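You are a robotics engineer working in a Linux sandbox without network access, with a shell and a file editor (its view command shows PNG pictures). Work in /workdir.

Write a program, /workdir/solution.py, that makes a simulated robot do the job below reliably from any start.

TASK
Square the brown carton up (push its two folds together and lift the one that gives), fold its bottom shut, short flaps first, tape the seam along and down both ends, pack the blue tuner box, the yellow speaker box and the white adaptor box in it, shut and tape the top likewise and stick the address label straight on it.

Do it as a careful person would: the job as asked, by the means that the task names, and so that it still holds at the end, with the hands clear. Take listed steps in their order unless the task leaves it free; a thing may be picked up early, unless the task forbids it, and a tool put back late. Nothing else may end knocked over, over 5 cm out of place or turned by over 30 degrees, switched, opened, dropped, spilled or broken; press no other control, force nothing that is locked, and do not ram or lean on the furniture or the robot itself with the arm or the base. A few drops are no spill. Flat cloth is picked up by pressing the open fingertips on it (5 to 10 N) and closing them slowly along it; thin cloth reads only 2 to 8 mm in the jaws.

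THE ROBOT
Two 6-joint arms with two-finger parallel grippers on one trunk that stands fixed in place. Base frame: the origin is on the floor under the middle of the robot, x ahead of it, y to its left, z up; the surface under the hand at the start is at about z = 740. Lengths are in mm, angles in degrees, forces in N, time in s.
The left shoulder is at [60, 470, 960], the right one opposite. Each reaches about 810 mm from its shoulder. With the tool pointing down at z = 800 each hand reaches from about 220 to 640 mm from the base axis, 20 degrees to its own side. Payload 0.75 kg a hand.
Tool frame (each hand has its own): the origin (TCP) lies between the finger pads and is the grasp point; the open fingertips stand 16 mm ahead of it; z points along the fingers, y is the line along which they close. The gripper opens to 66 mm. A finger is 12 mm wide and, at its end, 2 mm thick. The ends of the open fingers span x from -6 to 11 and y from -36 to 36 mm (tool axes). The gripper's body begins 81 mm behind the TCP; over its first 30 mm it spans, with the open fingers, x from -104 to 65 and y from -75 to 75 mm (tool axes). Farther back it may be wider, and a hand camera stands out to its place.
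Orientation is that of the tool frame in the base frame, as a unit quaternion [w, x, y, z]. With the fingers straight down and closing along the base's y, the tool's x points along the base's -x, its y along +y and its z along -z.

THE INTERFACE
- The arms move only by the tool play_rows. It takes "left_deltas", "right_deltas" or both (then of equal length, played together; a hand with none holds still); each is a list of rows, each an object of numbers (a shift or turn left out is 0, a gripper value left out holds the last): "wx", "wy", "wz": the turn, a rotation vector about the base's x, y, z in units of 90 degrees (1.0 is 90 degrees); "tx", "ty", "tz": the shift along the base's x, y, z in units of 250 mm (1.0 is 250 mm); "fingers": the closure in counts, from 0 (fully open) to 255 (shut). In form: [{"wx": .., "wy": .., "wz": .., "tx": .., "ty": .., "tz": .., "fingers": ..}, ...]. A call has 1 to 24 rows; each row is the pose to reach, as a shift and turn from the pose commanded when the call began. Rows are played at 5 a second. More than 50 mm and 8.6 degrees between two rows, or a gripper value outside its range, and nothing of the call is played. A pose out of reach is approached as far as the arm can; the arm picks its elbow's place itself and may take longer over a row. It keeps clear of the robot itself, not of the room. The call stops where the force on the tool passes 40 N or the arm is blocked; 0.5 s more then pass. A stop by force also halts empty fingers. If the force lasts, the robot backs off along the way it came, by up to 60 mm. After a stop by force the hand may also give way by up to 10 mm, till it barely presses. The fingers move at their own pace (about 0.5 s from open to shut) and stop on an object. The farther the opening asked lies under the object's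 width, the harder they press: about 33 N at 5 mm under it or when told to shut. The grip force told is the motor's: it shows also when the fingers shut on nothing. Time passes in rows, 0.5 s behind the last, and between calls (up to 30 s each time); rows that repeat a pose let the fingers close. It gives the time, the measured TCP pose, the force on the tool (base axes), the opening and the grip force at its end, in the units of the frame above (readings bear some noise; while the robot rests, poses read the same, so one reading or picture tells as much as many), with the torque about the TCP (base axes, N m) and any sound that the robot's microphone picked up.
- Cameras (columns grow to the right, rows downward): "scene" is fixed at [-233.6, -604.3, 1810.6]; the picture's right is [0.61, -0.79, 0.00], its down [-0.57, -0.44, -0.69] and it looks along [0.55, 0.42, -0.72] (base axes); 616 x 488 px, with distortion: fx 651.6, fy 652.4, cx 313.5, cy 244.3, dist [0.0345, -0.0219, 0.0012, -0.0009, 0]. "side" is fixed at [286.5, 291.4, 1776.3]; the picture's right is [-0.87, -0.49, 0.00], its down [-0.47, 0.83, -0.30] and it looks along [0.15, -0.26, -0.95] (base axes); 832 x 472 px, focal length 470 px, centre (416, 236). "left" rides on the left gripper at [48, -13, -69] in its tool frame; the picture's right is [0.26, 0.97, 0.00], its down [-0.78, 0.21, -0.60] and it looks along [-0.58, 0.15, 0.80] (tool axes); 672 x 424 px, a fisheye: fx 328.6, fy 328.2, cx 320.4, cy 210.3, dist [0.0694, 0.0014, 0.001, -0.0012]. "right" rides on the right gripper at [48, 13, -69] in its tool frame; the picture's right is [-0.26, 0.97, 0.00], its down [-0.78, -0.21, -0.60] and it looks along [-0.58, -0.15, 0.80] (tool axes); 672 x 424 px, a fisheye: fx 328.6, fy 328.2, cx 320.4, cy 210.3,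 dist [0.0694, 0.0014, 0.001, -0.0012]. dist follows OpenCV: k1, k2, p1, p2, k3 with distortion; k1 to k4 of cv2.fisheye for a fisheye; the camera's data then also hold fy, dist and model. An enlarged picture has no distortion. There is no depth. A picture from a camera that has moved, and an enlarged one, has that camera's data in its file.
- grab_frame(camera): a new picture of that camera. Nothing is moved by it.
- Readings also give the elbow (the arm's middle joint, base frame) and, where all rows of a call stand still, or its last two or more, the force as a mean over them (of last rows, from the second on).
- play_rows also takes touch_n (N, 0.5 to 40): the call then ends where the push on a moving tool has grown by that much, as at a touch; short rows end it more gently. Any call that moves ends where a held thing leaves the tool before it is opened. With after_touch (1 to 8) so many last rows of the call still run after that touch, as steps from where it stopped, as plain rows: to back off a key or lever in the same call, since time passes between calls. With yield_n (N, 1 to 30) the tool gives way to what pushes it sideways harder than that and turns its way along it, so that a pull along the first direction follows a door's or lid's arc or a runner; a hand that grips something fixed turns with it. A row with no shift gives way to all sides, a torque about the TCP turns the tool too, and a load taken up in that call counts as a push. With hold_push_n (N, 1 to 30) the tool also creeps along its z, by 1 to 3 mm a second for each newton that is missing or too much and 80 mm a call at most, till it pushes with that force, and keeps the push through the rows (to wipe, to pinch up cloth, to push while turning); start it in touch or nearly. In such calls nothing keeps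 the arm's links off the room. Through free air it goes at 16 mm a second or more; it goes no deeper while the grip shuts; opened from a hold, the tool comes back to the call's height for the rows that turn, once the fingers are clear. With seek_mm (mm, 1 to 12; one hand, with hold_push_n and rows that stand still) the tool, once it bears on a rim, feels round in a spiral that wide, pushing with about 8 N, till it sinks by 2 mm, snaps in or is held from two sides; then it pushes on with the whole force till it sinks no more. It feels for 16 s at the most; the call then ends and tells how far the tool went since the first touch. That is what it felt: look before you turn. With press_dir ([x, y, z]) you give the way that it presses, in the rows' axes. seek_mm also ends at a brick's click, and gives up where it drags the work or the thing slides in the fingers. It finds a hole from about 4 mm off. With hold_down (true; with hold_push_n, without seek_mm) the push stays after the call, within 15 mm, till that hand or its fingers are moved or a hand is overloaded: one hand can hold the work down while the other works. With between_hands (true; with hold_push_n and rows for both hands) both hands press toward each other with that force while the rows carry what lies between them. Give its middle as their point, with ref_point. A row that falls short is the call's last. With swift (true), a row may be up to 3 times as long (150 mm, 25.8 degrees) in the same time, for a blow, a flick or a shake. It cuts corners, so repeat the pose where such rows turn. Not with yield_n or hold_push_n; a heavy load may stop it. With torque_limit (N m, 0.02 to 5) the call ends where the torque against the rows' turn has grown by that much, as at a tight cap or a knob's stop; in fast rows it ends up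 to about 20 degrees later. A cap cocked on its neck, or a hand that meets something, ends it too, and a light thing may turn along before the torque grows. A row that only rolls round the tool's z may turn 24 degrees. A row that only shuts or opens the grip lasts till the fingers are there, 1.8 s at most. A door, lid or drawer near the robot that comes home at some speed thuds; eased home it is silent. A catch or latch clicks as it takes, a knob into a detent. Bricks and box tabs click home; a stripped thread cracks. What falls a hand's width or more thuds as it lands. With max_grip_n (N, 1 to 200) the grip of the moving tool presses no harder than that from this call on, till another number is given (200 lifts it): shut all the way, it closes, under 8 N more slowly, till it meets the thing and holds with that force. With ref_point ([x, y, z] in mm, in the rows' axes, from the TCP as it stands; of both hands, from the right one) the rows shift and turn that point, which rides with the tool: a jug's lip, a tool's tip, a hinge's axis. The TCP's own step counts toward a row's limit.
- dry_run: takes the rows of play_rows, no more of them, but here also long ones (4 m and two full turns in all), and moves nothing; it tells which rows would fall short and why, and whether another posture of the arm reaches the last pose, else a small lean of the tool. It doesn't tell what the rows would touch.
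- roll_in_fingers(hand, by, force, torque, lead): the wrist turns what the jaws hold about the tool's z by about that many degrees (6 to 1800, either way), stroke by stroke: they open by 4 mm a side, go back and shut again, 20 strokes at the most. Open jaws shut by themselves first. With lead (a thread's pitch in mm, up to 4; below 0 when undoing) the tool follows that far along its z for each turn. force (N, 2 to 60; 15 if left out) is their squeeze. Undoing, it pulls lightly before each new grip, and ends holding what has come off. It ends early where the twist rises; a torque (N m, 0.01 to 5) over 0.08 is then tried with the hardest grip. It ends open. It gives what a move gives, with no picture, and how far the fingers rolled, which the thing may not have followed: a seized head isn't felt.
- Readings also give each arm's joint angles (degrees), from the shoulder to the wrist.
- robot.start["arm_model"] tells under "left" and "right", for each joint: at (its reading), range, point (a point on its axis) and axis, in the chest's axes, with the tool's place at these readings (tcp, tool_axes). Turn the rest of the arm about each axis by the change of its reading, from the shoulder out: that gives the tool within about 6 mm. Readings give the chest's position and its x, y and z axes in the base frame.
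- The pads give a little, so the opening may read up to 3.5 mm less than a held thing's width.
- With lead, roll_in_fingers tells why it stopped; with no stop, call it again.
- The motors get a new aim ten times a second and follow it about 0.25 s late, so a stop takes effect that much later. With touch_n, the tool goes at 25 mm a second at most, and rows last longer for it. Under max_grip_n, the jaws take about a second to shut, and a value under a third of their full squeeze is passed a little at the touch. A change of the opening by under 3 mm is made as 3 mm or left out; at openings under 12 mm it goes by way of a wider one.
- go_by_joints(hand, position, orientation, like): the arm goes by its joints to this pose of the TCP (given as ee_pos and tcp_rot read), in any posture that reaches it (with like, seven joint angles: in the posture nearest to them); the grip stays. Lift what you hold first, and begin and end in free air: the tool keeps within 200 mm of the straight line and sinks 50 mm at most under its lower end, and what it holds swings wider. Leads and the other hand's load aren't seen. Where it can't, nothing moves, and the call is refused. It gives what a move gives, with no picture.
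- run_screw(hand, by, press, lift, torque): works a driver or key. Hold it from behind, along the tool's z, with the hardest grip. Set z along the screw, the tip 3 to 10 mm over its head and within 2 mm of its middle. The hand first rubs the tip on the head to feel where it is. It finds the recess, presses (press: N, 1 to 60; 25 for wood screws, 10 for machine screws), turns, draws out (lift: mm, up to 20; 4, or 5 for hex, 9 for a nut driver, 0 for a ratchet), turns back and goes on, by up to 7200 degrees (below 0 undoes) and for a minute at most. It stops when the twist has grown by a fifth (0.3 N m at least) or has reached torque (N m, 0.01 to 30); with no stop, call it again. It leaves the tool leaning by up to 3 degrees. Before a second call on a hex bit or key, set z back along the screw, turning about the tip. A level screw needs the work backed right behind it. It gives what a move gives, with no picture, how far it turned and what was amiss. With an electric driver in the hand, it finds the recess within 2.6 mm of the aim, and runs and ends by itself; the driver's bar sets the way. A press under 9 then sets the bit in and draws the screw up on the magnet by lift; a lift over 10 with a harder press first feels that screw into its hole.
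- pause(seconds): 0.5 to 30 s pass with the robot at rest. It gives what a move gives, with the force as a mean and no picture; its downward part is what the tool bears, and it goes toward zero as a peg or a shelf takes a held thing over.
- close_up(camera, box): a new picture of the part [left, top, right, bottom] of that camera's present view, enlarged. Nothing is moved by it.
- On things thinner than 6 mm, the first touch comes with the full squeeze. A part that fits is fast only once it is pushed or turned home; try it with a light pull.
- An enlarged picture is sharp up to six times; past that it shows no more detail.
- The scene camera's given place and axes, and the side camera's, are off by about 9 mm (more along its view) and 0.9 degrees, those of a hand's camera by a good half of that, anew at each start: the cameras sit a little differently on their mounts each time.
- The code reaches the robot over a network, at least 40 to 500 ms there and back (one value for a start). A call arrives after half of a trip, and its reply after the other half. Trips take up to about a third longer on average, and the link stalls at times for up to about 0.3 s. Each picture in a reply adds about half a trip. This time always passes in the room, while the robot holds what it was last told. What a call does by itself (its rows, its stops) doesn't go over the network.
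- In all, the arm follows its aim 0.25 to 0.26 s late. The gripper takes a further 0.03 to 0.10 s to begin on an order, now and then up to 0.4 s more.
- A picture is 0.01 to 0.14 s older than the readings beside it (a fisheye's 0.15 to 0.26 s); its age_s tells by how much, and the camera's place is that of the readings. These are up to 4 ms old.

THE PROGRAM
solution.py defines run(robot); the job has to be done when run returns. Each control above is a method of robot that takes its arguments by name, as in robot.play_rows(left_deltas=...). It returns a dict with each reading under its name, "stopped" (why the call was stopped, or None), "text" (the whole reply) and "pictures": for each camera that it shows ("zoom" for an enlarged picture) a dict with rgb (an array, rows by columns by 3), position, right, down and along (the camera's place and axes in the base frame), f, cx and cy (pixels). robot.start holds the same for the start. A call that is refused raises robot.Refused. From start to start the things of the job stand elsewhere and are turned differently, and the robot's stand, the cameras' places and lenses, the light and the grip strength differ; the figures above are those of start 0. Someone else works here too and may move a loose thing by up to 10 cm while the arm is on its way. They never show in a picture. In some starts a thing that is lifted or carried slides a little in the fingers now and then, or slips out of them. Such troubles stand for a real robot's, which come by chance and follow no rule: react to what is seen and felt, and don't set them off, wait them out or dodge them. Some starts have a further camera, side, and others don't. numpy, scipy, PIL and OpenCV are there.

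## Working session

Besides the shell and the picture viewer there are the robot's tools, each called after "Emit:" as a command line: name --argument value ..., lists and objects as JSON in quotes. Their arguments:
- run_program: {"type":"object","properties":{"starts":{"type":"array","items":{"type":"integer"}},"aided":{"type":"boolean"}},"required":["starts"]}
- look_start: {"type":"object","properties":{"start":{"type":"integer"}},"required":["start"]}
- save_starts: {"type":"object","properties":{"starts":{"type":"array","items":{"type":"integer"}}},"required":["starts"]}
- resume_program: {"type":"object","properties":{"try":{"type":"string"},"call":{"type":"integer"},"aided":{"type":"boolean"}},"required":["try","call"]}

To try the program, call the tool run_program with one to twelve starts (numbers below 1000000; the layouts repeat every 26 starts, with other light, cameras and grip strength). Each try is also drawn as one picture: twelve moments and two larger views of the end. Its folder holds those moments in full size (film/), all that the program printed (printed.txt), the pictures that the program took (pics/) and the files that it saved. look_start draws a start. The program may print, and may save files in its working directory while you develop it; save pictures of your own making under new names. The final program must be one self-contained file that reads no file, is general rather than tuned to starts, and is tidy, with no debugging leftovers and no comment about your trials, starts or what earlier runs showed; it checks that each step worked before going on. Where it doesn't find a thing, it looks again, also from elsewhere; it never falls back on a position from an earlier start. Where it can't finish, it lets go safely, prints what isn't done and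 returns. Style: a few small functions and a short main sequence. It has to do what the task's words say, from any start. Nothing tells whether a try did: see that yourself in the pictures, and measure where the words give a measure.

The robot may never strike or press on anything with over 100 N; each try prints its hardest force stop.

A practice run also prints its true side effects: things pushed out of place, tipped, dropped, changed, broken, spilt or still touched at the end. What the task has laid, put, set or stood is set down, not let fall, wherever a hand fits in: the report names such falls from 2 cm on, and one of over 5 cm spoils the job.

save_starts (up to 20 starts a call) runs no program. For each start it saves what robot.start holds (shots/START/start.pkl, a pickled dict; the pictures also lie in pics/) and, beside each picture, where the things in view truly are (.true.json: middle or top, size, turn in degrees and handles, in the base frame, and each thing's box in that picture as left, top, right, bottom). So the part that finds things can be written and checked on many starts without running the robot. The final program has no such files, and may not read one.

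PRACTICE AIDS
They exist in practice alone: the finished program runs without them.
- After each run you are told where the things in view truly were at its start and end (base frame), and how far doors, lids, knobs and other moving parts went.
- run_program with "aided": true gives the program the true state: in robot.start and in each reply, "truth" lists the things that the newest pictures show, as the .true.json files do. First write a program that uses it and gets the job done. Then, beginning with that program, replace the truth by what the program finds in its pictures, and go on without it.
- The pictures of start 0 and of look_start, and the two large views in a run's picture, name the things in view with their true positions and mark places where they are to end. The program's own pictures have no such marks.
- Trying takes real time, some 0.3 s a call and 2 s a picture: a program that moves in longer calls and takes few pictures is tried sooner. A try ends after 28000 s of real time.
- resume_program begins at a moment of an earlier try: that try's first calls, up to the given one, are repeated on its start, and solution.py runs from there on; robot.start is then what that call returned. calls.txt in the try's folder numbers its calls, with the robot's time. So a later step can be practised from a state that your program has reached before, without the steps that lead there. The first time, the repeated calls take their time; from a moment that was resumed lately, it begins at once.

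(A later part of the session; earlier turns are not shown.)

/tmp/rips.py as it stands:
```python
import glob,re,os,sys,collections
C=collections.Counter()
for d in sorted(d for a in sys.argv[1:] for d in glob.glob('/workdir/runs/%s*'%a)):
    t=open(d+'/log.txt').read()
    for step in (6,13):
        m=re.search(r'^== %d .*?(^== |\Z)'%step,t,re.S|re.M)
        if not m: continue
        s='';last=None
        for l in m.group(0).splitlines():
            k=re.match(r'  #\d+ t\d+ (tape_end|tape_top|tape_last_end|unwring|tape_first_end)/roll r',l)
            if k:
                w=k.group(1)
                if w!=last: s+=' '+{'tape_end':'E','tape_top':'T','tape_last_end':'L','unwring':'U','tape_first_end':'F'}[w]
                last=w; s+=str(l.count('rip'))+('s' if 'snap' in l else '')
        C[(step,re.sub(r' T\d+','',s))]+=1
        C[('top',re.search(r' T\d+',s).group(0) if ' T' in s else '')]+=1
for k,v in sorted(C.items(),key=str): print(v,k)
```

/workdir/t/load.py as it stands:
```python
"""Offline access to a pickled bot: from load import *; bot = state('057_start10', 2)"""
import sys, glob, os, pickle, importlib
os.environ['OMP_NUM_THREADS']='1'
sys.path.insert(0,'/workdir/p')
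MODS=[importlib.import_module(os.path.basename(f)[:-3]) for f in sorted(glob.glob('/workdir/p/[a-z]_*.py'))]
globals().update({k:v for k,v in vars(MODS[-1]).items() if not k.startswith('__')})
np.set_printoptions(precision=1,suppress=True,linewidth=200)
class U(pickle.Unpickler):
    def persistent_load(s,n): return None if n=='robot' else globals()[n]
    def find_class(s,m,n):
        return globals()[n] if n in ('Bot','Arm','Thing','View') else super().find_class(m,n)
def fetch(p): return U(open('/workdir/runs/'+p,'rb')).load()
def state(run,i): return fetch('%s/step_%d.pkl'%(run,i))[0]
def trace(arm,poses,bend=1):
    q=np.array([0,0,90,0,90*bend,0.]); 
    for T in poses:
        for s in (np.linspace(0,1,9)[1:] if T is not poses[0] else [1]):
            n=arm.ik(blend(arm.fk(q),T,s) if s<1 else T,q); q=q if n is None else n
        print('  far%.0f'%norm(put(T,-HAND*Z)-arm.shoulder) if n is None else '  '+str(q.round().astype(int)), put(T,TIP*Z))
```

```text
truly, at the start (base frame, mm): brown carton middle [467.0, -25.0, 742.0], turned -90.0 degrees; blue tuner box middle [434.0, 378.0, 768.0], turned 4.0 degrees; brown carton inside top [422.0, -25.0, 829.0], turned -90.0 degrees; yellow speaker box middle [434.0, 283.0, 766.0], turned 1.0 degrees; white adaptor box middle [434.0, 183.0, 772.0], turned -3.0 degrees; address label middle [537.0, -415.0, 823.0], turned -90.0 degrees; order board middle [434.0, 273.0, 744.0], turned 0.0 degrees; brown carton back bottom flap middle [373.0, -195.0, 752.0], turned to 0.1 degrees (shut 90.0, open 0.0); brown carton left bottom flap middle [377.0, 10.0, 749.0], turned to 0.1 degrees (shut 90.0, open 0.0); brown carton right bottom flap middle [377.0, -230.0, 745.0], turned to -0.1 degrees (shut 90.0, open 0.0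); brown carton left wall middle [467.0, 10.0, 749.0], turned to 2.0 degrees (shut 90.0, open 0.0); brown carton back wall middle [467.0, -195.0, 752.0], turned to 178.0 degrees (shut 90.0, open 0.0); brown carton front bottom flap middle [373.0, -25.0, 742.0], turned to -0.0 degrees (shut 90.0, open 0.0); brown carton right wall middle [467.0, -230.0, 745.0], turned to 2.0 degrees (shut 90.0, open 0.0); brown carton left top flap middle [557.0, 10.0, 749.0], turned to 0.1 degrees (shut 90.0, open 0.0); brown carton front top flap middle [561.0, -25.0, 742.0], turned to -0.0 degrees (shut 90.0, open 0.0)
truly, at the end (base frame, mm): brown carton middle [455.0, 39.0, 792.0], turned -33.0 degrees; blue tuner box middle [367.0, -9.0, 767.0], turned 58.0 degrees; brown carton inside top [408.0, -34.0, 748.0], turned -33.0 degrees; yellow speaker box middle [358.0, -1.0, 805.0], turned 58.0 degrees; white adaptor box middle [418.0, -41.0, 767.0], turned 60.0 degrees; address label middle [381.0, -71.0, 845.0], turned 59.0 degrees; brown carton right top flap middle [477.0, -79.0, 837.0], turned to 92.7 degrees (shut 90.0, open 0.0); brown carton right wall middle [514.0, -101.0, 792.0], turned to 87.7 degrees (shut 90.0, open 0.0); brown carton left top flap middle [346.0, 8.0, 839.0], turned to 89.9 degrees (shut 90.0, open 0.0); brown carton left wall middle [308.0, 30.0, 792.0], turned to 87.7 degrees (shut 90.0, open 0.0); brown carton back top flap middle [390.0, -74.0, 843.0], turned to 90.2 degrees (shut 90.0, open 0.0); label feeder middle [564.0, -415.0, 785.0], turned -90.0 degrees; brown carton front top flap middle [432.0, 3.0, 843.0], turned to 90.2 degrees (shut 90.0, open 0.0); brown carton back wall middle [367.0, -110.0, 792.0], turned to 92.3 degrees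 (shut 90.0, open 0.0); leaflet middle [825.0, -120.0, 873.0], turned -90.0 degrees; brown carton back bottom flap middle [390.0, -74.0, 742.0], turned to 90.0 degrees (shut 90.0, open 0.0)
truly, parts that move: brown carton back bottom flap turns from 90 (shut) to 0 (open) degrees: 0.1 at the start, -10.3 to 90.5 on the way, 90 at the end; brown carton left bottom flap turns from 90 (shut) to 0 (open) degrees: 0.1 at the start, -5.5 to 168.7 on the way, 89.7 at the end; brown carton right bottom flap turns from 90 (shut) to 0 (open) degrees: -0.1 at the start, -0.1 to 166.9 on the way, 89.9 at the end; brown carton left wall turns from 90 (shut) to 0 (open) degrees: 2 at the start, 2 to 135 on the way, 87.7 at the end; brown carton back wall turns from 90 (shut) to 0 (open) degrees: 178 at the start, 45 to 178 on the way, 92.3 at the end; brown carton front bottom flap turns from 90 (shut) to 0 (open) degrees: -0 at the start, -2.9 to 90.5 on the way, 90 at the end; brown carton right wall turns from 90 (shut) to 0 (open) degrees: 2 at the start, 2 to 135 on the way, 87.7 at the end; brown carton left top flap turns from 90 (shut) to 0 (open) degrees: 0.1 at the start, -1.2 to 100.6 on the way, 89.9 at the end

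start 70: the program ran to its end; ended at 1294 s after 588 calls; force stops 0; side effects: none; picture: runs/085_start70/film.png
truly, at the start (base frame, mm): brown carton middle [428.0, 117.0, 747.0], turned -66.0 degrees; blue tuner box middle [550.0, 379.0, 768.0], turned -92.0 degrees; brown carton inside top [387.0, 98.0, 833.0], turned -66.0 degrees; yellow speaker box middle [456.0, 389.0, 766.0], turned -96.0 degrees; white adaptor box middle [356.0, 399.0, 772.0], turned -99.0 degrees; address label middle [516.0, -260.0, 823.0], turned -93.0 degrees; brown carton back bottom flap middle [410.0, -77.0, 755.0], turned to -0.8 degrees (shut 90.0, open 0.0); brown carton front bottom flap middle [342.0, 79.0, 746.0], turned to 0.0 degrees (shut 90.0, open 0.0); brown carton left bottom flap middle [332.0, 113.0, 753.0], turned to 0.0 degrees (shut 90.0, open 0.0); brown carton right bottom flap middle [428.0, -107.0, 748.0], turned to 1.1 degrees (shut 90.0, open 0.0); order board middle [446.0, 390.0, 744.0], turned -96.0 degrees; brown carton back wall middle [496.0, -39.0, 755.0], turned to 178.0 degrees (shut 90.0, open 0.0); brown carton left wall middle [414.0, 149.0, 754.0], turned to 2.0 degrees (shut 90.0, open 0.0); brown carton right wall middle [511.0, -71.0, 748.0], turned to 2.0 degrees (shut 90.0, open 0.0); brown carton left top flap middle [496.0, 185.0, 755.0], turned to -0.3 degrees (shut 90.0, open 0.0); brown carton back top flap middle [582.0, -1.0, 755.0], turned to 0.0 degrees (shut 90.0, open 0.0)
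truly, at the end (base frame, mm): brown carton middle [444.0, 43.0, 792.0], turned -34.0 degrees; blue tuner box middle [348.0, 0.0, 767.0], turned -124.0 degrees; brown carton inside top [396.0, -29.0, 748.0], turned -34.0 degrees; yellow speaker box middle [340.0, 6.0, 805.0], turned -126.0 degrees; white adaptor box middle [405.0, -37.0, 767.0], turned -122.0 degrees; address label middle [372.0, -66.0, 845.0], turned 57.0 degrees; label feeder middle [543.0, -261.0, 785.0], turned -93.0 degrees; brown carton right top flap middle [464.0, -75.0, 837.0], turned to 93.2 degrees (shut 90.0, open 0.0); brown carton right wall middle [500.0, -98.0, 792.0], turned to 87.9 degrees (shut 90.0, open 0.0); brown carton left top flap middle [334.0, 14.0, 839.0], turned to 89.9 degrees (shut 90.0, open 0.0); brown carton left wall middle [297.0, 37.0, 792.0], turned to 87.9 degrees (shut 90.0, open 0.0); brown carton back top flap middle [377.0, -69.0, 843.0], turned to 90.2 degrees (shut 90.0, open 0.0); packing board middle [444.0, -311.0, 744.0], turned -93.0 degrees; red tape gun middle [439.0, -381.0, 777.0], turned -4.0 degrees; brown carton back wall middle [353.0, -105.0, 792.0], turned to 92.1 degrees (shut 90.0, open 0.0); brown carton front top flap middle [420.0, 7.0, 843.0], turned to 90.2 degrees (shut 90.0, open 0.0)
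truly, parts that move: brown carton back bottom flap turns from 90 (shut) to 0 (open) degrees: -0.8 at the start, -10.5 to 90.4 on the way, 90 at the end; brown carton front bottom flap turns from 90 (shut) to 0 (open) degrees: 0 at the start, -2.6 to 90.4 on the way, 90 at the end; brown carton left bottom flap turns from 90 (shut) to 0 (open) degrees: 0 at the start, 0 to 166.6 on the way, 89.7 at the end; brown carton right bottom flap turns from 90 (shut) to 0 (open) degrees: 1.1 at the start, -0.1 to 165.2 on the way, 89.7 at the end; brown carton back wall turns from 90 (shut) to 0 (open) degrees: 178 at the start, 45 to 178 on the way, 92.1 at the end; brown carton left wall turns from 90 (shut) to 0 (open) degrees: 2 at the start, 2 to 135 on the way, 87.9 at the end; brown carton right wall turns from 90 (shut) to 0 (open) degrees: 2 at the start, 2 to 135 on the way, 87.9 at the end; brown carton left top flap turns from 90 (shut) to 0 (open) degrees: -0.3 at the start, -5.2 to 97.7 on the way, 89.9 at the end
pack_box again: the blue tuner box has been moved

start 71: the program ran to its end; ended at 1393 s after 598 calls; force stops 0; side effects: none; picture: runs/085_start71/film.png
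truly, at the start (base frame, mm): brown carton middle [484.0, 168.0, 742.0], turned -107.0 degrees; blue tuner box middle [560.0, 467.0, 768.0], turned -79.0 degrees; brown carton inside top [441.0, 182.0, 829.0], turned -107.0 degrees; yellow speaker box middle [466.0, 455.0, 766.0], turned -82.0 degrees; white adaptor box middle [367.0, 442.0, 772.0], turned -85.0 degrees; address label middle [559.0, -209.0, 823.0], turned -91.0 degrees; brown carton back bottom flap middle [344.0, 34.0, 752.0], turned to 0.0 degrees (shut 90.0, open 0.0); brown carton right bottom flap middle [338.0, -1.0, 745.0], turned to 0.0 degrees (shut 90.0, open 0.0); brown carton back wall middle [434.0, 6.0, 752.0], turned to 178.0 degrees (shut 90.0, open 0.0); brown carton back top flap middle [523.0, -22.0, 753.0], turned to -0.4 degrees (shut 90.0, open 0.0); brown carton front bottom flap middle [395.0, 196.0, 742.0], turned to 0.3 degrees (shut 90.0, open 0.0); order board middle [456.0, 453.0, 744.0], turned -82.0 degrees; brown carton left bottom flap middle [409.0, 229.0, 749.0], turned to 0.1 degrees (shut 90.0, open 0.0); brown carton left wall middle [495.0, 202.0, 749.0], turned to 2.0 degrees (shut 90.0, open 0.0); brown carton front top flap middle [574.0, 140.0, 743.0], turned to -0.0 degrees (shut 90.0, open 0.0); label feeder middle [585.0, -209.0, 785.0], turned -91.0 degrees
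truly, at the end (base frame, mm): brown carton middle [444.0, 86.0, 792.0], turned -33.0 degrees; blue tuner box middle [352.0, 41.0, 767.0], turned 55.0 degrees; brown carton inside top [397.0, 13.0, 748.0], turned -33.0 degrees; yellow speaker box middle [346.0, 50.0, 805.0], turned 51.0 degrees; white adaptor box middle [407.0, 7.0, 767.0], turned 60.0 degrees; address label middle [367.0, -23.0, 845.0], turned 57.0 degrees; label feeder middle [586.0, -209.0, 785.0], turned -91.0 degrees; brown carton right top flap middle [465.0, -33.0, 839.0], turned to 89.9 degrees (shut 90.0, open 0.0); brown carton right wall middle [502.0, -54.0, 792.0], turned to 87.8 degrees (shut 90.0, open 0.0); brown carton back top flap middle [379.0, -27.0, 843.0], turned to 90.2 degrees (shut 90.0, open 0.0); packing board middle [489.0, -264.0, 744.0], turned -91.0 degrees; brown carton left top flap middle [334.0, 55.0, 839.0], turned to 89.9 degrees (shut 90.0, open 0.0); brown carton left wall middle [297.0, 76.0, 792.0], turned to 87.8 degrees (shut 90.0, open 0.0); red tape gun middle [480.0, -337.0, 777.0], turned 0.0 degrees; brown carton back wall middle [356.0, -64.0, 792.0], turned to 92.2 degrees (shut 90.0, open 0.0); brown carton front top flap middle [420.0, 50.0, 843.0], turned to 90.2 degrees (shut 90.0, open 0.0)
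truly, parts that move: brown carton back bottom flap turns from 90 (shut) to 0 (open) degrees: 0 at the start, -10.4 to 90.4 on the way, 90 at the end; brown carton right bottom flap turns from 90 (shut) to 0 (open) degrees: 0 at the start, 0 to 164.2 on the way, 89.9 at the end; brown carton back wall turns from 90 (shut) to 0 (open) degrees: 178 at the start, 45 to 178 on the way, 92.2 at the end; brown carton back top flap turns from 90 (shut) to 0 (open) degrees: -0.4 at the start, -2.2 to 90.3 on the way, 90.2 at the end; brown carton front bottom flap turns from 90 (shut) to 0 (open) degrees: 0.3 at the start, -2.5 to 90.4 on the way, 90 at the end; brown carton left bottom flap turns from 90 (shut) to 0 (open) degrees: 0.1 at the start, -0.3 to 166.2 on the way, 89.7 at the end; brown carton left wall turns from 90 (shut) to 0 (open) degrees: 2 at the start, 2 to 135 on the way, 87.8 at the end; brown carton front top flap turns from 90 (shut) to 0 (open) degrees: -0 at the start, -1.5 to 90.3 on the way, 90.2 at the end
pack_box again: stopped in row 9 (left hand): the held thing left the tool; the commanded pose is now the measured one

start 72: the program ran to its end; ended at 1362 s after 605 calls; force stops 0; side effects: none; picture: runs/085_start72/film.png
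truly, at the start (base frame, mm): brown carton middle [447.0, 140.0, 742.0], turned -82.0 degrees; blue tuner box middle [435.0, 359.0, 768.0], turned -176.0 degrees; brown carton inside top [403.0, 134.0, 829.0], turned -82.0 degrees; yellow speaker box middle [434.0, 454.0, 766.0], turned -179.0 degrees; white adaptor box middle [433.0, 554.0, 772.0], turned 177.0 degrees; address label middle [537.0, -265.0, 823.0], turned -90.0 degrees; brown carton back bottom flap middle [379.0, -42.0, 752.0], turned to 0.1 degrees (shut 90.0, open 0.0); brown carton right bottom flap middle [388.0, -76.0, 745.0], turned to -0.1 degrees (shut 90.0, open 0.0); brown carton back wall middle [472.0, -28.0, 752.0], turned to 178.0 degrees (shut 90.0, open 0.0); brown carton front bottom flap middle [355.0, 126.0, 742.0], turned to -0.0 degrees (shut 90.0, open 0.0); brown carton left bottom flap middle [353.0, 162.0, 749.0], turned to 0.1 degrees (shut 90.0, open 0.0); brown carton left wall middle [442.0, 175.0, 749.0], turned to 2.0 degrees (shut 90.0, open 0.0); brown carton back top flap middle [565.0, -14.0, 752.0], turned to 0.1 degrees (shut 90.0, open 0.0); brown carton front top flap middle [540.0, 154.0, 742.0], turned to -0.0 degrees (shut 90.0, open 0.0); brown carton left top flap middle [531.0, 188.0, 749.0], turned to 0.1 degrees (shut 90.0, open 0.0); order board middle [434.0, 464.0, 744.0], turned -180.0 degrees
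truly, at the end (base frame, mm): brown carton middle [448.0, 41.0, 792.0], turned -33.0 degrees; blue tuner box middle [353.0, 0.0, 767.0], turned -122.0 degrees; brown carton inside top [400.0, -32.0, 748.0], turned -33.0 degrees; yellow speaker box middle [342.0, 6.0, 805.0], turned -124.0 degrees; white adaptor box middle [407.0, -35.0, 767.0], turned -123.0 degrees; address label middle [370.0, -69.0, 845.0], turned 59.0 degrees; label feeder middle [564.0, -265.0, 785.0], turned -90.0 degrees; brown carton right top flap middle [466.0, -75.0, 839.0], turned to 89.9 degrees (shut 90.0, open 0.0); brown carton right wall middle [503.0, -99.0, 792.0], turned to 89.4 degrees (shut 90.0, open 0.0); brown carton left top flap middle [335.0, 11.0, 839.0], turned to 89.9 degrees (shut 90.0, open 0.0); brown carton left wall middle [299.0, 35.0, 792.0], turned to 89.4 degrees (shut 90.0, open 0.0); brown carton back top flap middle [377.0, -69.0, 843.0], turned to 90.2 degrees (shut 90.0, open 0.0); packing board middle [467.0, -320.0, 744.0], turned -90.0 degrees; red tape gun middle [462.0, -392.0, 777.0], turned -1.0 degrees; brown carton front top flap middle [424.0, 5.0, 843.0], turned to 90.2 degrees (shut 90.0, open 0.0); brown carton back wall middle [354.0, -105.0, 792.0], turned to 90.6 degrees (shut 90.0, open 0.0)
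truly, parts that move: brown carton back bottom flap turns from 90 (shut) to 0 (open) degrees: 0.1 at the start, -10.3 to 90.4 on the way, 90 at the end; brown carton right bottom flap turns from 90 (shut) to 0 (open) degrees: -0.1 at the start, -0.1 to 164.5 on the way, 90.7 at the end; brown carton back wall turns from 90 (shut) to 0 (open) degrees: 178 at the start, 45 to 178 on the way, 90.6 at the end; brown carton front bottom flap turns from 90 (shut) to 0 (open) degrees: -0 at the start, -2.5 to 90.6 on the way, 90 at the end; brown carton left bottom flap turns from 90 (shut) to 0 (open) degrees: 0.1 at the start, 0.1 to 164.3 on the way, 89.7 at the end; brown carton left wall turns from 90 (shut) to 0 (open) degrees: 2 at the start, 2 to 135 on the way, 89.4 at the end; brown carton back top flap turns from 90 (shut) to 0 (open) degrees: 0.1 at the start, -1.9 to 90.3 on the way, 90.2 at the end; brown carton front top flap turns from 90 (shut) to 0 (open) degrees: -0 at the start, -0 to 90.3 on the way, 90.2 at the end
run_tape again: stopped in row 6 (right hand): the held thing left the tool; the commanded pose is now the measured one

start 73: the program ran to its end; ended at 1434 s after 584 calls; force stops 0; side effects: none; picture: runs/085_start73/film.png
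truly, at the start (base frame, mm): brown carton middle [485.0, 22.0, 742.0], turned -83.0 degrees; blue tuner box middle [448.0, 450.0, 768.0], turned 11.0 degrees; brown carton inside top [441.0, 17.0, 829.0], turned -83.0 degrees; yellow speaker box middle [460.0, 356.0, 766.0], turned 7.0 degrees; white adaptor box middle [472.0, 257.0, 772.0], turned 4.0 degrees; address label middle [582.0, -357.0, 823.0], turned -92.0 degrees; order board middle [461.0, 346.0, 744.0], turned 7.0 degrees; brown carton left bottom flap middle [391.0, 47.0, 749.0], turned to 0.0 degrees (shut 90.0, open 0.0); brown carton left wall middle [481.0, 57.0, 749.0], turned to 2.0 degrees (shut 90.0, open 0.0); brown carton front bottom flap middle [391.0, 11.0, 742.0], turned to -0.0 degrees (shut 90.0, open 0.0); brown carton back bottom flap middle [411.0, -157.0, 753.0], turned to -0.6 degrees (shut 90.0, open 0.0); brown carton left top flap middle [570.0, 67.0, 749.0], turned to 0.1 degrees (shut 90.0, open 0.0); brown carton right bottom flap middle [419.0, -192.0, 746.0], turned to 1.0 degrees (shut 90.0, open 0.0); brown carton front top flap middle [578.0, 33.0, 742.0], turned to 0.1 degrees (shut 90.0, open 0.0); brown carton back wall middle [504.0, -147.0, 752.0], turned to 178.0 degrees (shut 90.0, open 0.0); brown carton back top flap middle [597.0, -136.0, 752.0], turned to 0.0 degrees (shut 90.0, open 0.0)
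truly, at the end (base frame, mm): brown carton middle [451.0, 48.0, 792.0], turned -33.0 degrees; blue tuner box middle [358.0, 3.0, 767.0], turned 57.0 degrees; brown carton inside top [403.0, -25.0, 748.0], turned -33.0 degrees; yellow speaker box middle [350.0, 9.0, 805.0], turned 54.0 degrees; white adaptor box middle [412.0, -33.0, 767.0], turned 59.0 degrees; address label middle [374.0, -63.0, 845.0], turned 58.0 degrees; brown carton right top flap middle [471.0, -71.0, 837.0], turned to 92.6 degrees (shut 90.0, open 0.0); brown carton right wall middle [508.0, -93.0, 792.0], turned to 87.8 degrees (shut 90.0, open 0.0); brown carton left top flap middle [341.0, 18.0, 839.0], turned to 89.9 degrees (shut 90.0, open 0.0); brown carton left wall middle [304.0, 40.0, 792.0], turned to 87.8 degrees (shut 90.0, open 0.0); label feeder middle [608.0, -357.0, 785.0], turned -93.0 degrees; brown carton back top flap middle [385.0, -65.0, 843.0], turned to 90.2 degrees (shut 90.0, open 0.0); brown carton front top flap middle [427.0, 12.0, 843.0], turned to 90.2 degrees (shut 90.0, open 0.0); brown carton back wall middle [361.0, -101.0, 792.0], turned to 92.2 degrees (shut 90.0, open 0.0); brown carton left bottom flap middle [341.0, 18.0, 745.0], turned to 89.7 degrees (shut 90.0, open 0.0); packing board middle [511.0, -410.0, 744.0], turned -92.0 degrees
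truly, parts that move: brown carton left bottom flap turns from 90 (shut) to 0 (open) degrees: 0 at the start, 0 to 166.1 on the way, 89.7 at the end; brown carton left wall turns from 90 (shut) to 0 (open) degrees: 2 at the start, 2 to 135 on the way, 87.8 at the end; brown carton front bottom flap turns from 90 (shut) to 0 (open) degrees: -0 at the start, -2.6 to 90.4 on the way, 90 at the end; brown carton back bottom flap turns from 90 (shut) to 0 (open) degrees: -0.6 at the start, -8.6 to 90.4 on the way, 90 at the end; brown carton left top flap turns from 90 (shut) to 0 (open) degrees: 0.1 at the start, -1.1 to 100.7 on the way, 89.9 at the end; brown carton right bottom flap turns from 90 (shut) to 0 (open) degrees: 1 at the start, 1 to 164.6 on the way, 91.9 at the end; brown carton front top flap turns from 90 (shut) to 0 (open) degrees: 0.1 at the start, -2.2 to 90.3 on the way, 90.2 at the end; brown carton back wall turns from 90 (shut) to 0 (open) degrees: 178 at the start, 45 to 178 on the way, 92.2 at the end

start 74: the program ran to its end; ended at 1524 s after 591 calls; force stops 0; side effects: none; picture: runs/085_start74/film.png
truly, at the start (base frame, mm): brown carton middle [460.0, -17.0, 743.0], turned -105.0 degrees; blue tuner box middle [595.0, 287.0, 768.0], turned -93.0 degrees; brown carton inside top [417.0, -4.0, 830.0], turned -105.0 degrees; yellow speaker box middle [501.0, 299.0, 766.0], turned -97.0 degrees; white adaptor box middle [401.0, 311.0, 772.0], turned -100.0 degrees; address label middle [561.0, -348.0, 823.0], turned -94.0 degrees; brown carton back bottom flap middle [325.0, -155.0, 754.0], turned to 0.0 degrees (shut 90.0, open 0.0); brown carton right bottom flap middle [319.0, -190.0, 748.0],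 turned to -0.0 degrees (shut 90.0, open 0.0); brown carton back wall middle [415.0, -180.0, 754.0], turned to 178.0 degrees (shut 90.0, open 0.0); brown carton right wall middle [406.0, -214.0, 748.0], turned to 2.0 degrees (shut 90.0, open 0.0); brown carton front bottom flap middle [370.0, 8.0, 743.0], turned to 0.0 degrees (shut 90.0, open 0.0); brown carton left bottom flap middle [383.0, 41.0, 749.0], turned to 0.1 degrees (shut 90.0, open 0.0); brown carton back top flap middle [506.0, -205.0, 755.0], turned to -0.1 degrees (shut 90.0, open 0.0); brown carton right top flap middle [492.0, -238.0, 748.0], turned to 0.4 degrees (shut 90.0, open 0.0); brown carton left wall middle [470.0, 17.0, 750.0], turned to 2.0 degrees (shut 90.0, open 0.0); brown carton front top flap middle [551.0, -42.0, 743.0], turned to -0.0 degrees (shut 90.0, open 0.0)
truly, at the end (base frame, mm): brown carton middle [455.0, 39.0, 792.0], turned -33.0 degrees; blue tuner box middle [361.0, -2.0, 767.0], turned 58.0 degrees; yellow speaker box middle [351.0, -3.0, 805.0], turned -122.0 degrees; white adaptor box middle [417.0, -41.0, 767.0], turned -121.0 degrees; address label middle [376.0, -71.0, 845.0], turned 58.0 degrees; brown carton right top flap middle [475.0, -80.0, 836.0], turned to 94.1 degrees (shut 90.0, open 0.0); brown carton right wall middle [512.0, -102.0, 792.0], turned to 87.8 degrees (shut 90.0, open 0.0); label feeder middle [587.0, -350.0, 785.0], turned -94.0 degrees; brown carton back top flap middle [389.0, -74.0, 843.0], turned to 90.2 degrees (shut 90.0, open 0.0); brown carton left top flap middle [345.0, 9.0, 839.0], turned to 89.9 degrees (shut 90.0, open 0.0); brown carton left wall middle [308.0, 31.0, 792.0], turned to 87.8 degrees (shut 90.0, open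 0.0); brown carton back wall middle [365.0, -110.0, 792.0], turned to 92.2 degrees (shut 90.0, open 0.0); brown carton front top flap middle [431.0, 3.0, 843.0], turned to 90.2 degrees (shut 90.0, open 0.0); packing board middle [487.0, -398.0, 744.0], turned -94.0 degrees; leaflet middle [804.0, -91.0, 873.0], turned -87.0 degrees; brown carton back bottom flap middle [389.0, -74.0, 742.0], turned to 90.0 degrees (shut 90.0, open 0.0)
truly, parts that move: brown carton back bottom flap turns from 90 (shut) to 0 (open) degrees: 0 at the start, -10.5 to 90.4 on the way, 90 at the end; brown carton right bottom flap turns from 90 (shut) to 0 (open) degrees: -0 at the start, -0 to 171.5 on the way, 92.7 at the end; brown carton back wall turns from 90 (shut) to 0 (open) degrees: 178 at the start, 45 to 178 on the way, 92.2 at the end; brown carton right wall turns from 90 (shut) to 0 (open) degrees: 2 at the start, 2 to 135 on the way, 87.8 at the end; brown carton front bottom flap turns from 90 (shut) to 0 (open) degrees: 0 at the start, -2.6 to 90.3 on the way, 90 at the end; brown carton left bottom flap turns from 90 (shut) to 0 (open) degrees: 0.1 at the start, -0.4 to 157.9 on the way, 89.7 at the end; brown carton back top flap turns from 90 (shut) to 0 (open) degrees: -0.1 at the start, -2.4 to 90.4 on the way, 90.2 at the end; brown carton right top flap turns from 90 (shut) to 0 (open) degrees: 0.4 at the start, 0.4 to 163.2 on the way, 94.1 at the end

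start 75: the program ran to its end; ended at 1272 s after 572 calls; force stops 0; side effects: none; picture: runs/085_start75/film.png
truly, at the start (base frame, mm): brown carton middle [423.0, 69.0, 742.0], turned -82.0 degrees; blue tuner box middle [584.0, 332.0, 768.0], turned -96.0 degrees; brown carton inside top [379.0, 63.0, 829.0], turned -82.0 degrees; yellow speaker box middle [491.0, 348.0, 766.0], turned -99.0 degrees; white adaptor box middle [392.0, 365.0, 772.0], turned -103.0 degrees; address label middle [532.0, -303.0, 823.0], turned -89.0 degrees; brown carton back bottom flap middle [355.0, -113.0, 753.0], turned to -0.6 degrees (shut 90.0, open 0.0); brown carton right bottom flap middle [364.0, -147.0, 746.0], turned to 0.9 degrees (shut 90.0, open 0.0); brown carton back wall middle [448.0, -99.0, 752.0], turned to 178.0 degrees (shut 90.0, open 0.0); brown carton front bottom flap middle [330.0, 55.0, 742.0], turned to -0.1 degrees (shut 90.0, open 0.0); brown carton left bottom flap middle [329.0, 91.0, 749.0], turned to 0.1 degrees (shut 90.0, open 0.0); brown carton back top flap middle [540.0, -86.0, 752.0], turned to 0.0 degrees (shut 90.0, open 0.0); brown carton left wall middle [418.0, 104.0, 749.0], turned to 2.0 degrees (shut 90.0, open 0.0); brown carton front top flap middle [516.0, 82.0, 742.0], turned to 0.3 degrees (shut 90.0, open 0.0); brown carton left top flap middle [507.0, 116.0, 748.0], turned to 0.1 degrees (shut 90.0, open 0.0); label feeder middle [558.0, -302.0, 785.0], turned -89.0 degrees
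truly, at the end (base frame, mm): brown carton middle [444.0, 44.0, 792.0], turned -33.0 degrees; blue tuner box middle [351.0, 1.0, 767.0], turned -125.0 degrees; brown carton inside top [396.0, -28.0, 748.0], turned -33.0 degrees; yellow speaker box middle [344.0, 9.0, 805.0], turned -127.0 degrees; white adaptor box middle [406.0, -35.0, 767.0], turned -121.0 degrees; address label middle [368.0, -65.0, 845.0], turned 57.0 degrees; brown carton right top flap middle [463.0, -75.0, 839.0], turned to 89.9 degrees (shut 90.0, open 0.0); brown carton right wall middle [500.0, -97.0, 792.0], turned to 87.8 degrees (shut 90.0, open 0.0); label feeder middle [559.0, -302.0, 785.0], turned -89.0 degrees; brown carton back top flap middle [377.0, -68.0, 843.0], turned to 90.2 degrees (shut 90.0, open 0.0); brown carton left top flap middle [334.0, 15.0, 839.0], turned to 89.9 degrees (shut 90.0, open 0.0); brown carton left wall middle [297.0, 37.0, 792.0], turned to 87.8 degrees (shut 90.0, open 0.0); brown carton front top flap middle [420.0, 8.0, 843.0], turned to 90.2 degrees (shut 90.0, open 0.0); brown carton back wall middle [353.0, -104.0, 792.0], turned to 92.2 degrees (shut 90.0, open 0.0); packing board middle [464.0, -359.0, 744.0], turned -89.0 degrees; brown carton back bottom flap middle [377.0, -68.0, 742.0], turned to 90.0 degrees (shut 90.0, open 0.0)
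truly, parts that move: brown carton back bottom flap turns from 90 (shut) to 0 (open) degrees: -0.6 at the start, -11.8 to 90.5 on the way, 90 at the end; brown carton right bottom flap turns from 90 (shut) to 0 (open) degrees: 0.9 at the start, 0.7 to 166.2 on the way, 89.9 at the end; brown carton back wall turns from 90 (shut) to 0 (open) degrees: 178 at the start, 45 to 178 on the way, 92.2 at the end; brown carton front bottom flap turns from 90 (shut) to 0 (open) degrees: -0.1 at the start, -2.6 to 90.4 on the way, 90 at the end; brown carton left bottom flap turns from 90 (shut) to 0 (open) degrees: 0.1 at the start, 0.1 to 165.3 on the way, 89.7 at the end; brown carton back top flap turns from 90 (shut) to 0 (open) degrees: 0 at the start, -1.1 to 90.3 on the way, 90.2 at the end; brown carton left wall turns from 90 (shut) to 0 (open) degrees: 2 at the start, 2 to 135 on the way, 87.8 at the end; brown carton front top flap turns from 90 (shut) to 0 (open) degrees: 0.3 at the start, -1.5 to 90.3 on the way, 90.2 at the end

start 76: the program ran to its end; ended at 1278 s after 550 calls; force stops 0; side effects: none; picture: runs/085_start76/film.png
truly, at the start (base frame, mm): brown carton middle [467.0, 75.0, 742.0], turned -90.0 degrees; blue tuner box middle [572.0, 330.0, 768.0], turned -87.0 degrees; brown carton inside top [422.0, 75.0, 829.0], turned -90.0 degrees; yellow speaker box middle [477.0, 330.0, 766.0], turned -90.0 degrees; white adaptor box middle [377.0, 330.0, 772.0], turned -93.0 degrees; address label middle [537.0, -315.0, 823.0], turned -90.0 degrees; brown carton back bottom flap middle [373.0, -95.0, 752.0], turned to 0.1 degrees (shut 90.0, open 0.0); brown carton back wall middle [467.0, -95.0, 752.0], turned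 to 178.0 degrees (shut 90.0, open 0.0); brown carton front bottom flap middle [373.0, 75.0, 742.0], turned to -0.0 degrees (shut 90.0, open 0.0); brown carton left bottom flap middle [377.0, 110.0, 749.0], turned to 0.1 degrees (shut 90.0, open 0.0); brown carton left wall middle [467.0, 110.0, 749.0], turned to 2.0 degrees (shut 90.0, open 0.0); brown carton back top flap middle [561.0, -95.0, 752.0], turned to 0.1 degrees (shut 90.0, open 0.0); brown carton front top flap middle [561.0, 75.0, 742.0], turned to -0.0 degrees (shut 90.0, open 0.0); brown carton left top flap middle [557.0, 110.0, 749.0], turned to 0.1 degrees (shut 90.0, open 0.0); order board middle [467.0, 330.0, 744.0], turned -90.0 degrees; label feeder middle [563.0, -315.0, 785.0], turned -90.0 degrees
truly, at the end (base frame, mm): brown carton middle [445.0, 44.0, 792.0], turned -33.0 degrees; blue tuner box middle [356.0, -1.0, 767.0], turned 56.0 degrees; brown carton inside top [398.0, -29.0, 748.0], turned -33.0 degrees; yellow speaker box middle [345.0, 5.0, 805.0], turned -126.0 degrees; white adaptor box middle [407.0, -36.0, 767.0], turned -121.0 degrees; address label middle [372.0, -69.0, 845.0], turned 58.0 degrees; brown carton right top flap middle [466.0, -75.0, 838.0], turned to 91.9 degrees (shut 90.0, open 0.0); label feeder middle [563.0, -315.0, 785.0], turned -90.0 degrees; brown carton right wall middle [503.0, -97.0, 792.0], turned to 87.8 degrees (shut 90.0, open 0.0); brown carton left top flap middle [336.0, 13.0, 839.0], turned to 89.9 degrees (shut 90.0, open 0.0); brown carton left wall middle [298.0, 35.0, 792.0], turned to 87.8 degrees (shut 90.0, open 0.0); brown carton back top flap middle [380.0, -69.0, 843.0], turned to 90.2 degrees (shut 90.0, open 0.0); brown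 carton front top flap middle [422.0, 7.0, 843.0], turned to 90.2 degrees (shut 90.0, open 0.0); brown carton back wall middle [356.0, -105.0, 792.0], turned to 92.2 degrees (shut 90.0, open 0.0); packing board middle [467.0, -370.0, 744.0], turned -90.0 degrees; brown carton left bottom flap middle [336.0, 13.0, 745.0], turned to 89.7 degrees (shut 90.0, open 0.0)
truly, parts that move: brown carton back bottom flap turns from 90 (shut) to 0 (open) degrees: 0.1 at the start, -11.5 to 90.5 on the way, 90 at the end; brown carton back wall turns from 90 (shut) to 0 (open) degrees: 178 at the start, 45 to 178 on the way, 92.2 at the end; brown carton front bottom flap turns from 90 (shut) to 0 (open) degrees: -0 at the start, -2.5 to 90.5 on the way, 90 at the end; brown carton left bottom flap turns from 90 (shut) to 0 (open) degrees: 0.1 at the start, 0.1 to 164.6 on the way, 89.7 at the end; brown carton left wall turns from 90 (shut) to 0 (open) degrees: 2 at the start, 2 to 135 on the way, 87.8 at the end; brown carton back top flap turns from 90 (shut) to 0 (open) degrees: 0.1 at the start, -0.7 to 90.3 on the way, 90.2 at the end; brown carton front top flap turns from 90 (shut) to 0 (open) degrees: -0 at the start, -2.7 to 90.3 on the way, 90.2 at the end; brown carton left top flap turns from 90 (shut) to 0 (open) degrees: 0.1 at the start, -1.2 to 100.8 on the way, 89.9 at the end

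start 77: the program ran to its end; ended at 1438 s after 560 calls; force stops 0; side effects: none; picture: runs/085_start77/film.png
truly, at the start (base frame, mm): brown carton middle [467.0, 75.0, 742.0], turned -90.0 degrees; blue tuner box middle [572.0, 330.0, 768.0], turned -86.0 degrees; brown carton inside top [422.0, 75.0, 829.0], turned -90.0 degrees; yellow speaker box middle [477.0, 330.0, 766.0], turned -90.0 degrees; white adaptor box middle [377.0, 330.0, 772.0], turned -93.0 degrees; address label middle [537.0, -315.0, 823.0], turned -90.0 degrees; brown carton back bottom flap middle [373.0, -95.0, 752.0], turned to 0.1 degrees (shut 90.0, open 0.0); order board middle [467.0, 330.0, 744.0], turned -90.0 degrees; brown carton right bottom flap middle [377.0, -130.0, 745.0], turned to -0.1 degrees (shut 90.0, open 0.0); brown carton back wall middle [467.0, -95.0, 752.0], turned to 178.0 degrees (shut 90.0, open 0.0); brown carton left bottom flap middle [377.0, 110.0, 749.0], turned to 0.1 degrees (shut 90.0, open 0.0); brown carton right wall middle [467.0, -130.0, 745.0], turned to 2.0 degrees (shut 90.0, open 0.0); brown carton front bottom flap middle [373.0, 75.0, 742.0], turned to -0.0 degrees (shut 90.0, open 0.0); brown carton left wall middle [467.0, 110.0, 749.0], turned to 2.0 degrees (shut 90.0, open 0.0); brown carton back top flap middle [561.0, -95.0, 752.0], turned to 0.1 degrees (shut 90.0, open 0.0); brown carton right top flap middle [557.0, -130.0, 745.0], turned to -0.1 degrees (shut 90.0, open 0.0)
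truly, at the end (base frame, mm): brown carton middle [451.0, 40.0, 792.0], turned -35.0 degrees; blue tuner box middle [358.0, -1.0, 767.0], turned 54.0 degrees; yellow speaker box middle [348.0, 4.0, 805.0], turned -125.0 degrees; white adaptor box middle [410.0, -40.0, 767.0], turned -123.0 degrees; address label middle [368.0, -65.0, 845.0], turned 56.0 degrees; brown carton right top flap middle [468.0, -79.0, 839.0], turned to 89.9 degrees (shut 90.0, open 0.0); brown carton right wall middle [504.0, -103.0, 792.0], turned to 87.8 degrees (shut 90.0, open 0.0); label feeder middle [563.0, -315.0, 785.0], turned -90.0 degrees; brown carton left top flap middle [340.0, 13.0, 839.0], turned to 89.9 degrees (shut 90.0, open 0.0); brown carton left wall middle [304.0, 36.0, 792.0], turned to 87.8 degrees (shut 90.0, open 0.0); brown carton back top flap middle [382.0, -71.0, 843.0], turned to 90.2 degrees (shut 90.0, open 0.0); brown carton front top flap middle [426.0, 5.0, 843.0], turned to 90.2 degrees (shut 90.0, open 0.0); brown carton back wall middle [357.0, -106.0, 792.0], turned to 92.2 degrees (shut 90.0, open 0.0); packing board middle [467.0, -369.0, 744.0], turned -90.0 degrees; brown carton left bottom flap middle [340.0, 13.0, 745.0], turned to 89.7 degrees (shut 90.0, open 0.0); brown carton back bottom flap middle [382.0, -71.0, 742.0], turned to 90.0 degrees (shut 90.0, open 0.0)
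truly, parts that move: brown carton back bottom flap turns from 90 (shut) to 0 (open) degrees: 0.1 at the start, -8.5 to 90.4 on the way, 90 at the end; brown carton right bottom flap turns from 90 (shut) to 0 (open) degrees: -0.1 at the start, -0.1 to 172 on the way, 89.9 at the end; brown carton back wall turns from 90 (shut) to 0 (open) degrees: 178 at the start, 45 to 178 on the way, 92.2 at the end; brown carton left bottom flap turns from 90 (shut) to 0 (open) degrees: 0.1 at the start, 0.1 to 164.5 on the way, 89.7 at the end; brown carton right wall turns from 90 (shut) to 0 (open) degrees: 2 at the start, 2 to 135 on the way, 87.8 at the end; brown carton front bottom flap turns from 90 (shut) to 0 (open) degrees: -0 at the start, -2.5 to 90.4 on the way, 90 at the end; brown carton left wall turns from 90 (shut) to 0 (open) degrees: 2 at the start, 2 to 135 on the way, 87.8 at the end; brown carton back top flap turns from 90 (shut) to 0 (open) degrees: 0.1 at the start, -1.3 to 90.3 on the way, 90.2 at the end
```

```bash
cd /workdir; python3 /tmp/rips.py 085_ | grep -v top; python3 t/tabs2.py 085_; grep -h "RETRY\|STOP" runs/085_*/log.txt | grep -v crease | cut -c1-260
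```

```text
1 (13, ' F0 E0012 U0 F0 L000 E0011 L2s000')
1 (13, ' F0 E0012 U0 F0 L000 E0012 L0s000')
1 (13, ' F0 E0012 U0 F0 L000 E0012s L0s000')
1 (13, ' F0 E0101 U0 F0 L000 E0012 L0s000')
5 (13, ' F0 E0102 U0 F0 L000 E0012 L0s000')
1 (13, ' F0 E0102 U0 F0 L000 E0012s L0s000')
1 (13, ' F0 E0102 U0 F0 L000 E0101 L0s000')
1 (13, ' F0 E0102 U0 F0 L000 E0102 L0s000')
1 (6, ' F0 E0012 U0 F0 L00 E0011 L0s000')
1 (6, ' F0 E0012 U0 F0 L000 E0002 L0s000')
3 (6, ' F0 E0012 U0 F0 L000 E0012 L0s000')
1 (6, ' F0 E0101 U0 F0 L000 E0011 L0s000')
1 (6, ' F0 E0102 U0 F0 L000 E0001 U0 E0002 L0s000')
1 (6, ' F0 E0102 U0 F0 L000 E0012 L0s000')
3 (6, ' F0 E0102 U0 F0 L000 E0102 L0s000')
1 (6, ' F0 E0112 U0 F0 L000 E0102 L0s000')
RETRY pack_box again: the yellow speaker box has been moved
RETRY pack_box again: the blue tuner box has been moved
  #360 t867 pack_box/take_box l tip[471 425 833] e[1 -2 2][0 0 0] gap2.7/0 q[-7 22 107 31 55 -108]  STOP stopped in row 9 (left hand): the held thing left the tool; the commanded pose is now the measured one
RETRY pack_box again: stopped in row 9 (left hand): the held thing left the tool; the commanded pose is now the measured one
  #179 t423 run_tape/take_gun r tip[415 -406 861] e[2 -1 -195][0 -1 0] gap0.0/25 q[10 10 114 0 55 -169]  STOP stopped in row 6 (right hand): the held thing left the tool; the commanded pose is now the measured one
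RETRY run_tape again: stopped in row 6 (right hand): the held thing left the tool; the commanded pose is now the measured one
```

View /tmp/m.png

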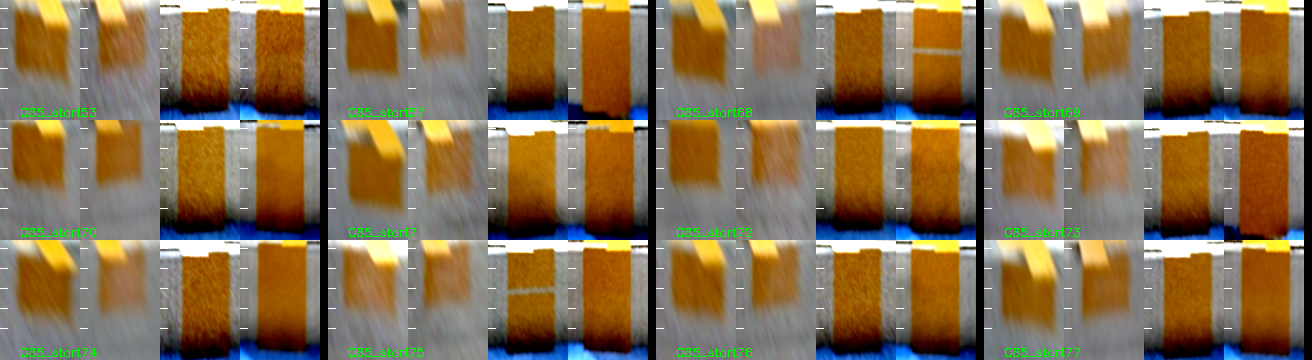

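```bash
cd /workdir; for d in $(ls runs | grep ^085_); do echo $d $(python3 /tmp/rips.py $d | grep -v top | tr -d "\n" | sed "s/F0 //g; s/1 (//g"); done; for s in 57 70; do echo; awk '/^== 6/,/^== 7/' runs/085_start$s/log.txt | grep -E "tape_last_end|tape_end|unwring|FELT|GUN|roller in" | tail -22 | cut -c1-190; done
```

```text
085_start53 13, ' E0102 U0 L000 E0012 L0s000')6, ' E0102 U0 L000 E0102 L0s000')
085_start57 13, ' E0102 U0 L000 E0012s L0s000')6, ' E0012 U0 L000 E0002 L0s000')
085_start68 13, ' E0102 U0 L000 E0101 L0s000')6, ' E0102 U0 L000 E0102 L0s000')
085_start69 13, ' E0102 U0 L000 E0012 L0s000')6, ' E0102 U0 L000 E0012 L0s000')
085_start70 13, ' E0012 U0 L000 E0012 L0s000')6, ' E0012 U0 L000 E0012 L0s000')
085_start71 13, ' E0102 U0 L000 E0102 L0s000')6, ' E0101 U0 L000 E0011 L0s000')
085_start72 13, ' E0102 U0 L000 E0012 L0s000')6, ' E0102 U0 L000 E0102 L0s000')
085_start73 13, ' E0012 U0 L000 E0011 L2s000')6, ' E0012 U0 L00 E0011 L0s000')
085_start74 13, ' E0102 U0 L000 E0012 L0s000')6, ' E0012 U0 L000 E0012 L0s000')
085_start75 13, ' E0101 U0 L000 E0012 L0s000')6, ' E0112 U0 L000 E0102 L0s000')
085_start76 13, ' E0102 U0 L000 E0012 L0s000')6, ' E0012 U0 L000 E0012 L0s000')
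085_start77 13, ' E0012 U0 L000 E0012s L0s000')6, ' E0102 U0 L000 E0001 U0 E0002 L0s000')

    roller in carton [ -16.3 -179.2   39. ] True 0.68 est droop -9.3 tcp [-47.7 -17.   -5.8]
  #200 t484 tape_end/roll r tip[573 -115 1074] e[0 2 0][0 0 0] gap21.7/20 q[24 25 99 -40 -52 37]  
  #201 t486 tape_end/roll r tip[566 -111 1075] e[0 2 0][0 0 0] gap22.0/20 q[25 24 100 -39 -52 38] P[-3 2 0]  
  #202 t488 tape_end/roll r tip[564 -111 1074] e[-1 2 -1][-1 0 0] gap25.5/21 q[26 24 100 -39 -52 49] P[-5 3 0] rip 
  #203 t491 tape_end/roll r tip[564 -107 1106] e[-2 6 -3][-1 0 0] gap27.0/20 q[26 21 98 -42 -48 57] P[-5 3 0] rip,rip 
  #204 t492 unwring/roll r tip[565 -106 1110] e[-1 2 0][0 0 0] gap21.7/20 q[26 21 97 -42 -47 39]  
GUN #208 run_tape/tape_first_end tcp in gun [-50.7 -19.7 -20.8] droop -7.3 twist -1.1 roller [185.9  28.7 -47.1] (est [188.2  35.  -35.1])
    roller in carton [  -8.2 -146.4   41.2] True 0.59 est droop -7.5 tcp [-52.2 -17.   -7.6]
FELT [ 1.5  0.  -0.2]
FELT [-1.4 -0.   0.2]
  #219 t527 tape_last_end/roll r tip[289 83 1140] e[0 0 -1][0 1 0] gap21.7/20 q[73 11 104 27 -36 -38]  
  #220 t530 tape_last_end/roll r tip[232 121 1114] e[1 -1 0][0 1 0] gap21.7/20 q[81 17 101 35 -39 -65]  
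  #221 t533 tape_last_end/roll r tip[197 146 1071] e[1 0 0][1 1 0] gap21.7/20 q[85 23 99 36 -43 -79]  
  #222 t534 run_tape/tape_last_end l tip[421 35 935] e[0 -2 4][-1 0 0] gap0.0/15 q[33 30 87 65 57 -102] P[-3 2 -14]  
  #223 t536 tape_end/roll r tip[189 148 1066] e[2 1 0][0 1 0] gap21.7/20 q[86 24 99 37 -44 -82]  
  #224 t537 tape_end/roll r tip[200 141 1067] e[6 -1 1][0 1 -1] gap23.6/20 q[85 23 100 36 -44 -84] P[3 -2 0]  
  #225 t539 tape_end/roll r tip[202 141 1067] e[8 -2 1][1 2 0] gap27.0/20 q[85 23 100 35 -44 -93] P[5 -3 0]  
  #226 t542 tape_end/roll r tip[202 140 1027] e[8 -2 1][1 2 -1] gap28.5/20 q[85 27 102 32 -49 -93] P[5 -3 0] rip,rip 
  #227 t546 tape_last_end/roll r tip[252 112 1071] e[8 -1 6][0 -1 -1] gap28.5/20 q[78 21 105 27 -46 -67] P[5 -3 0] snap 
  #228 t547 tape_last_end/roll r tip[224 127 1059] e[1 0 -2][0 1 0] gap27.4/19 q[82 23 103 30 -46 -62]  
  #229 t551 tape_last_end/roll r tip[256 105 1176] e[1 0 -2][0 0 0] gap25.8/20 q[78 11 97 38 -30 -62]  
  #230 t556 tape_last_end/roll r tip[383 20 1249] e[1 1 -2][0 0 0] gap23.6/20 q[56 3 94 -1 -14 -4]  

    roller in carton [  -3.8 -173.9   38.6] True 0.88 est droop -3.9 tcp [-57.7 -17.   10.1]
  #205 t460 tape_end/roll r tip[566 -129 1085] e[1 0 2][0 0 0] gap21.8/32 q[23 20 101 -48 -47 44]  
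  #206 t462 tape_end/roll r tip[559 -125 1085] e[1 0 2][0 -1 0] gap21.8/32 q[24 19 102 -47 -47 45] P[-3 2 0]  
  #207 t463 tape_end/roll r tip[558 -124 1085] e[-1 1 2][-1 -1 0] gap24.6/33 q[24 19 102 -47 -46 56] P[-5 3 0] rip 
  #208 t466 tape_end/roll r tip[558 -123 1116] e[-1 3 -2][-1 -1 0] gap25.9/33 q[24 16 99 -51 -42 65] P[-5 3 0] rip,rip 
  #209 t468 unwring/roll r tip[558 -119 1121] e[0 1 2][0 0 0] gap21.8/32 q[24 16 98 -51 -42 47]  
GUN #213 run_tape/tape_first_end tcp in gun [-62.2 -17.3   7.6] droop -4.7 twist -0.8 roller [201.4  32.  -11.3] (est [203.3  35.  -10.2])
    roller in carton [  -4.4 -143.4   43.3] True 0.59 est droop -5.9 tcp [-64.3 -17.   13.2]
FELT [-1.8 -0.   0.2]
FELT [-1.2  0.   0.1]
  #224 t499 tape_last_end/roll r tip[275 66 1148] e[0 1 -1][0 1 0] gap21.8/32 q[74 7 108 30 -34 -41]  
  #225 t502 tape_last_end/roll r tip[214 107 1121] e[0 0 -1][0 1 0] gap21.8/32 q[83 13 104 40 -39 -69]  
  #226 t505 tape_last_end/roll r tip[177 132 1077] e[-1 1 0][0 1 1] gap21.8/33 q[88 20 102 41 -44 -83]  
  #227 t506 run_tape/tape_last_end l tip[420 35 936] e[-1 -2 6][-1 0 0] gap0.0/26 q[33 29 87 66 56 -102] P[-3 2 -14]  
  #228 t507 tape_end/roll r tip[169 133 1072] e[0 1 1][1 1 0] gap21.8/32 q[89 20 102 41 -45 -85]  
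  #229 t508 tape_end/roll r tip[178 127 1073] e[2 0 2][1 1 0] gap22.4/33 q[88 19 103 41 -45 -87] P[3 -2 0]  
  #230 t510 tape_end/roll r tip[179 126 1073] e[3 -1 2][1 2 0] gap25.6/33 q[88 19 104 41 -45 -97] P[5 -3 0] rip 
  #231 t514 tape_end/roll r tip[180 126 1034] e[4 0 2][1 2 0] gap27.2/33 q[88 24 105 37 -50 -96] P[5 -3 0] rip,rip 
  #232 t517 tape_last_end/roll r tip[235 94 1079] e[7 -2 6][0 -1 -1] gap27.5/33 q[80 16 109 31 -46 -70] P[5 -3 0] snap 
  #233 t518 tape_last_end/roll r tip[206 111 1066] e[-1 0 -1][0 1 0] gap23.7/33 q[84 18 107 35 -46 -66]  
  #234 t522 tape_last_end/roll r tip[246 86 1191] e[0 1 2][0 0 0] gap22.7/33 q[79 6 100 44 -29 -67]  
  #235 t526 tape_last_end/roll r tip[371 3 1259] e[1 1 0][0 0 0] gap21.8/32 q[57 -2 96 1 -11 -6]  
```

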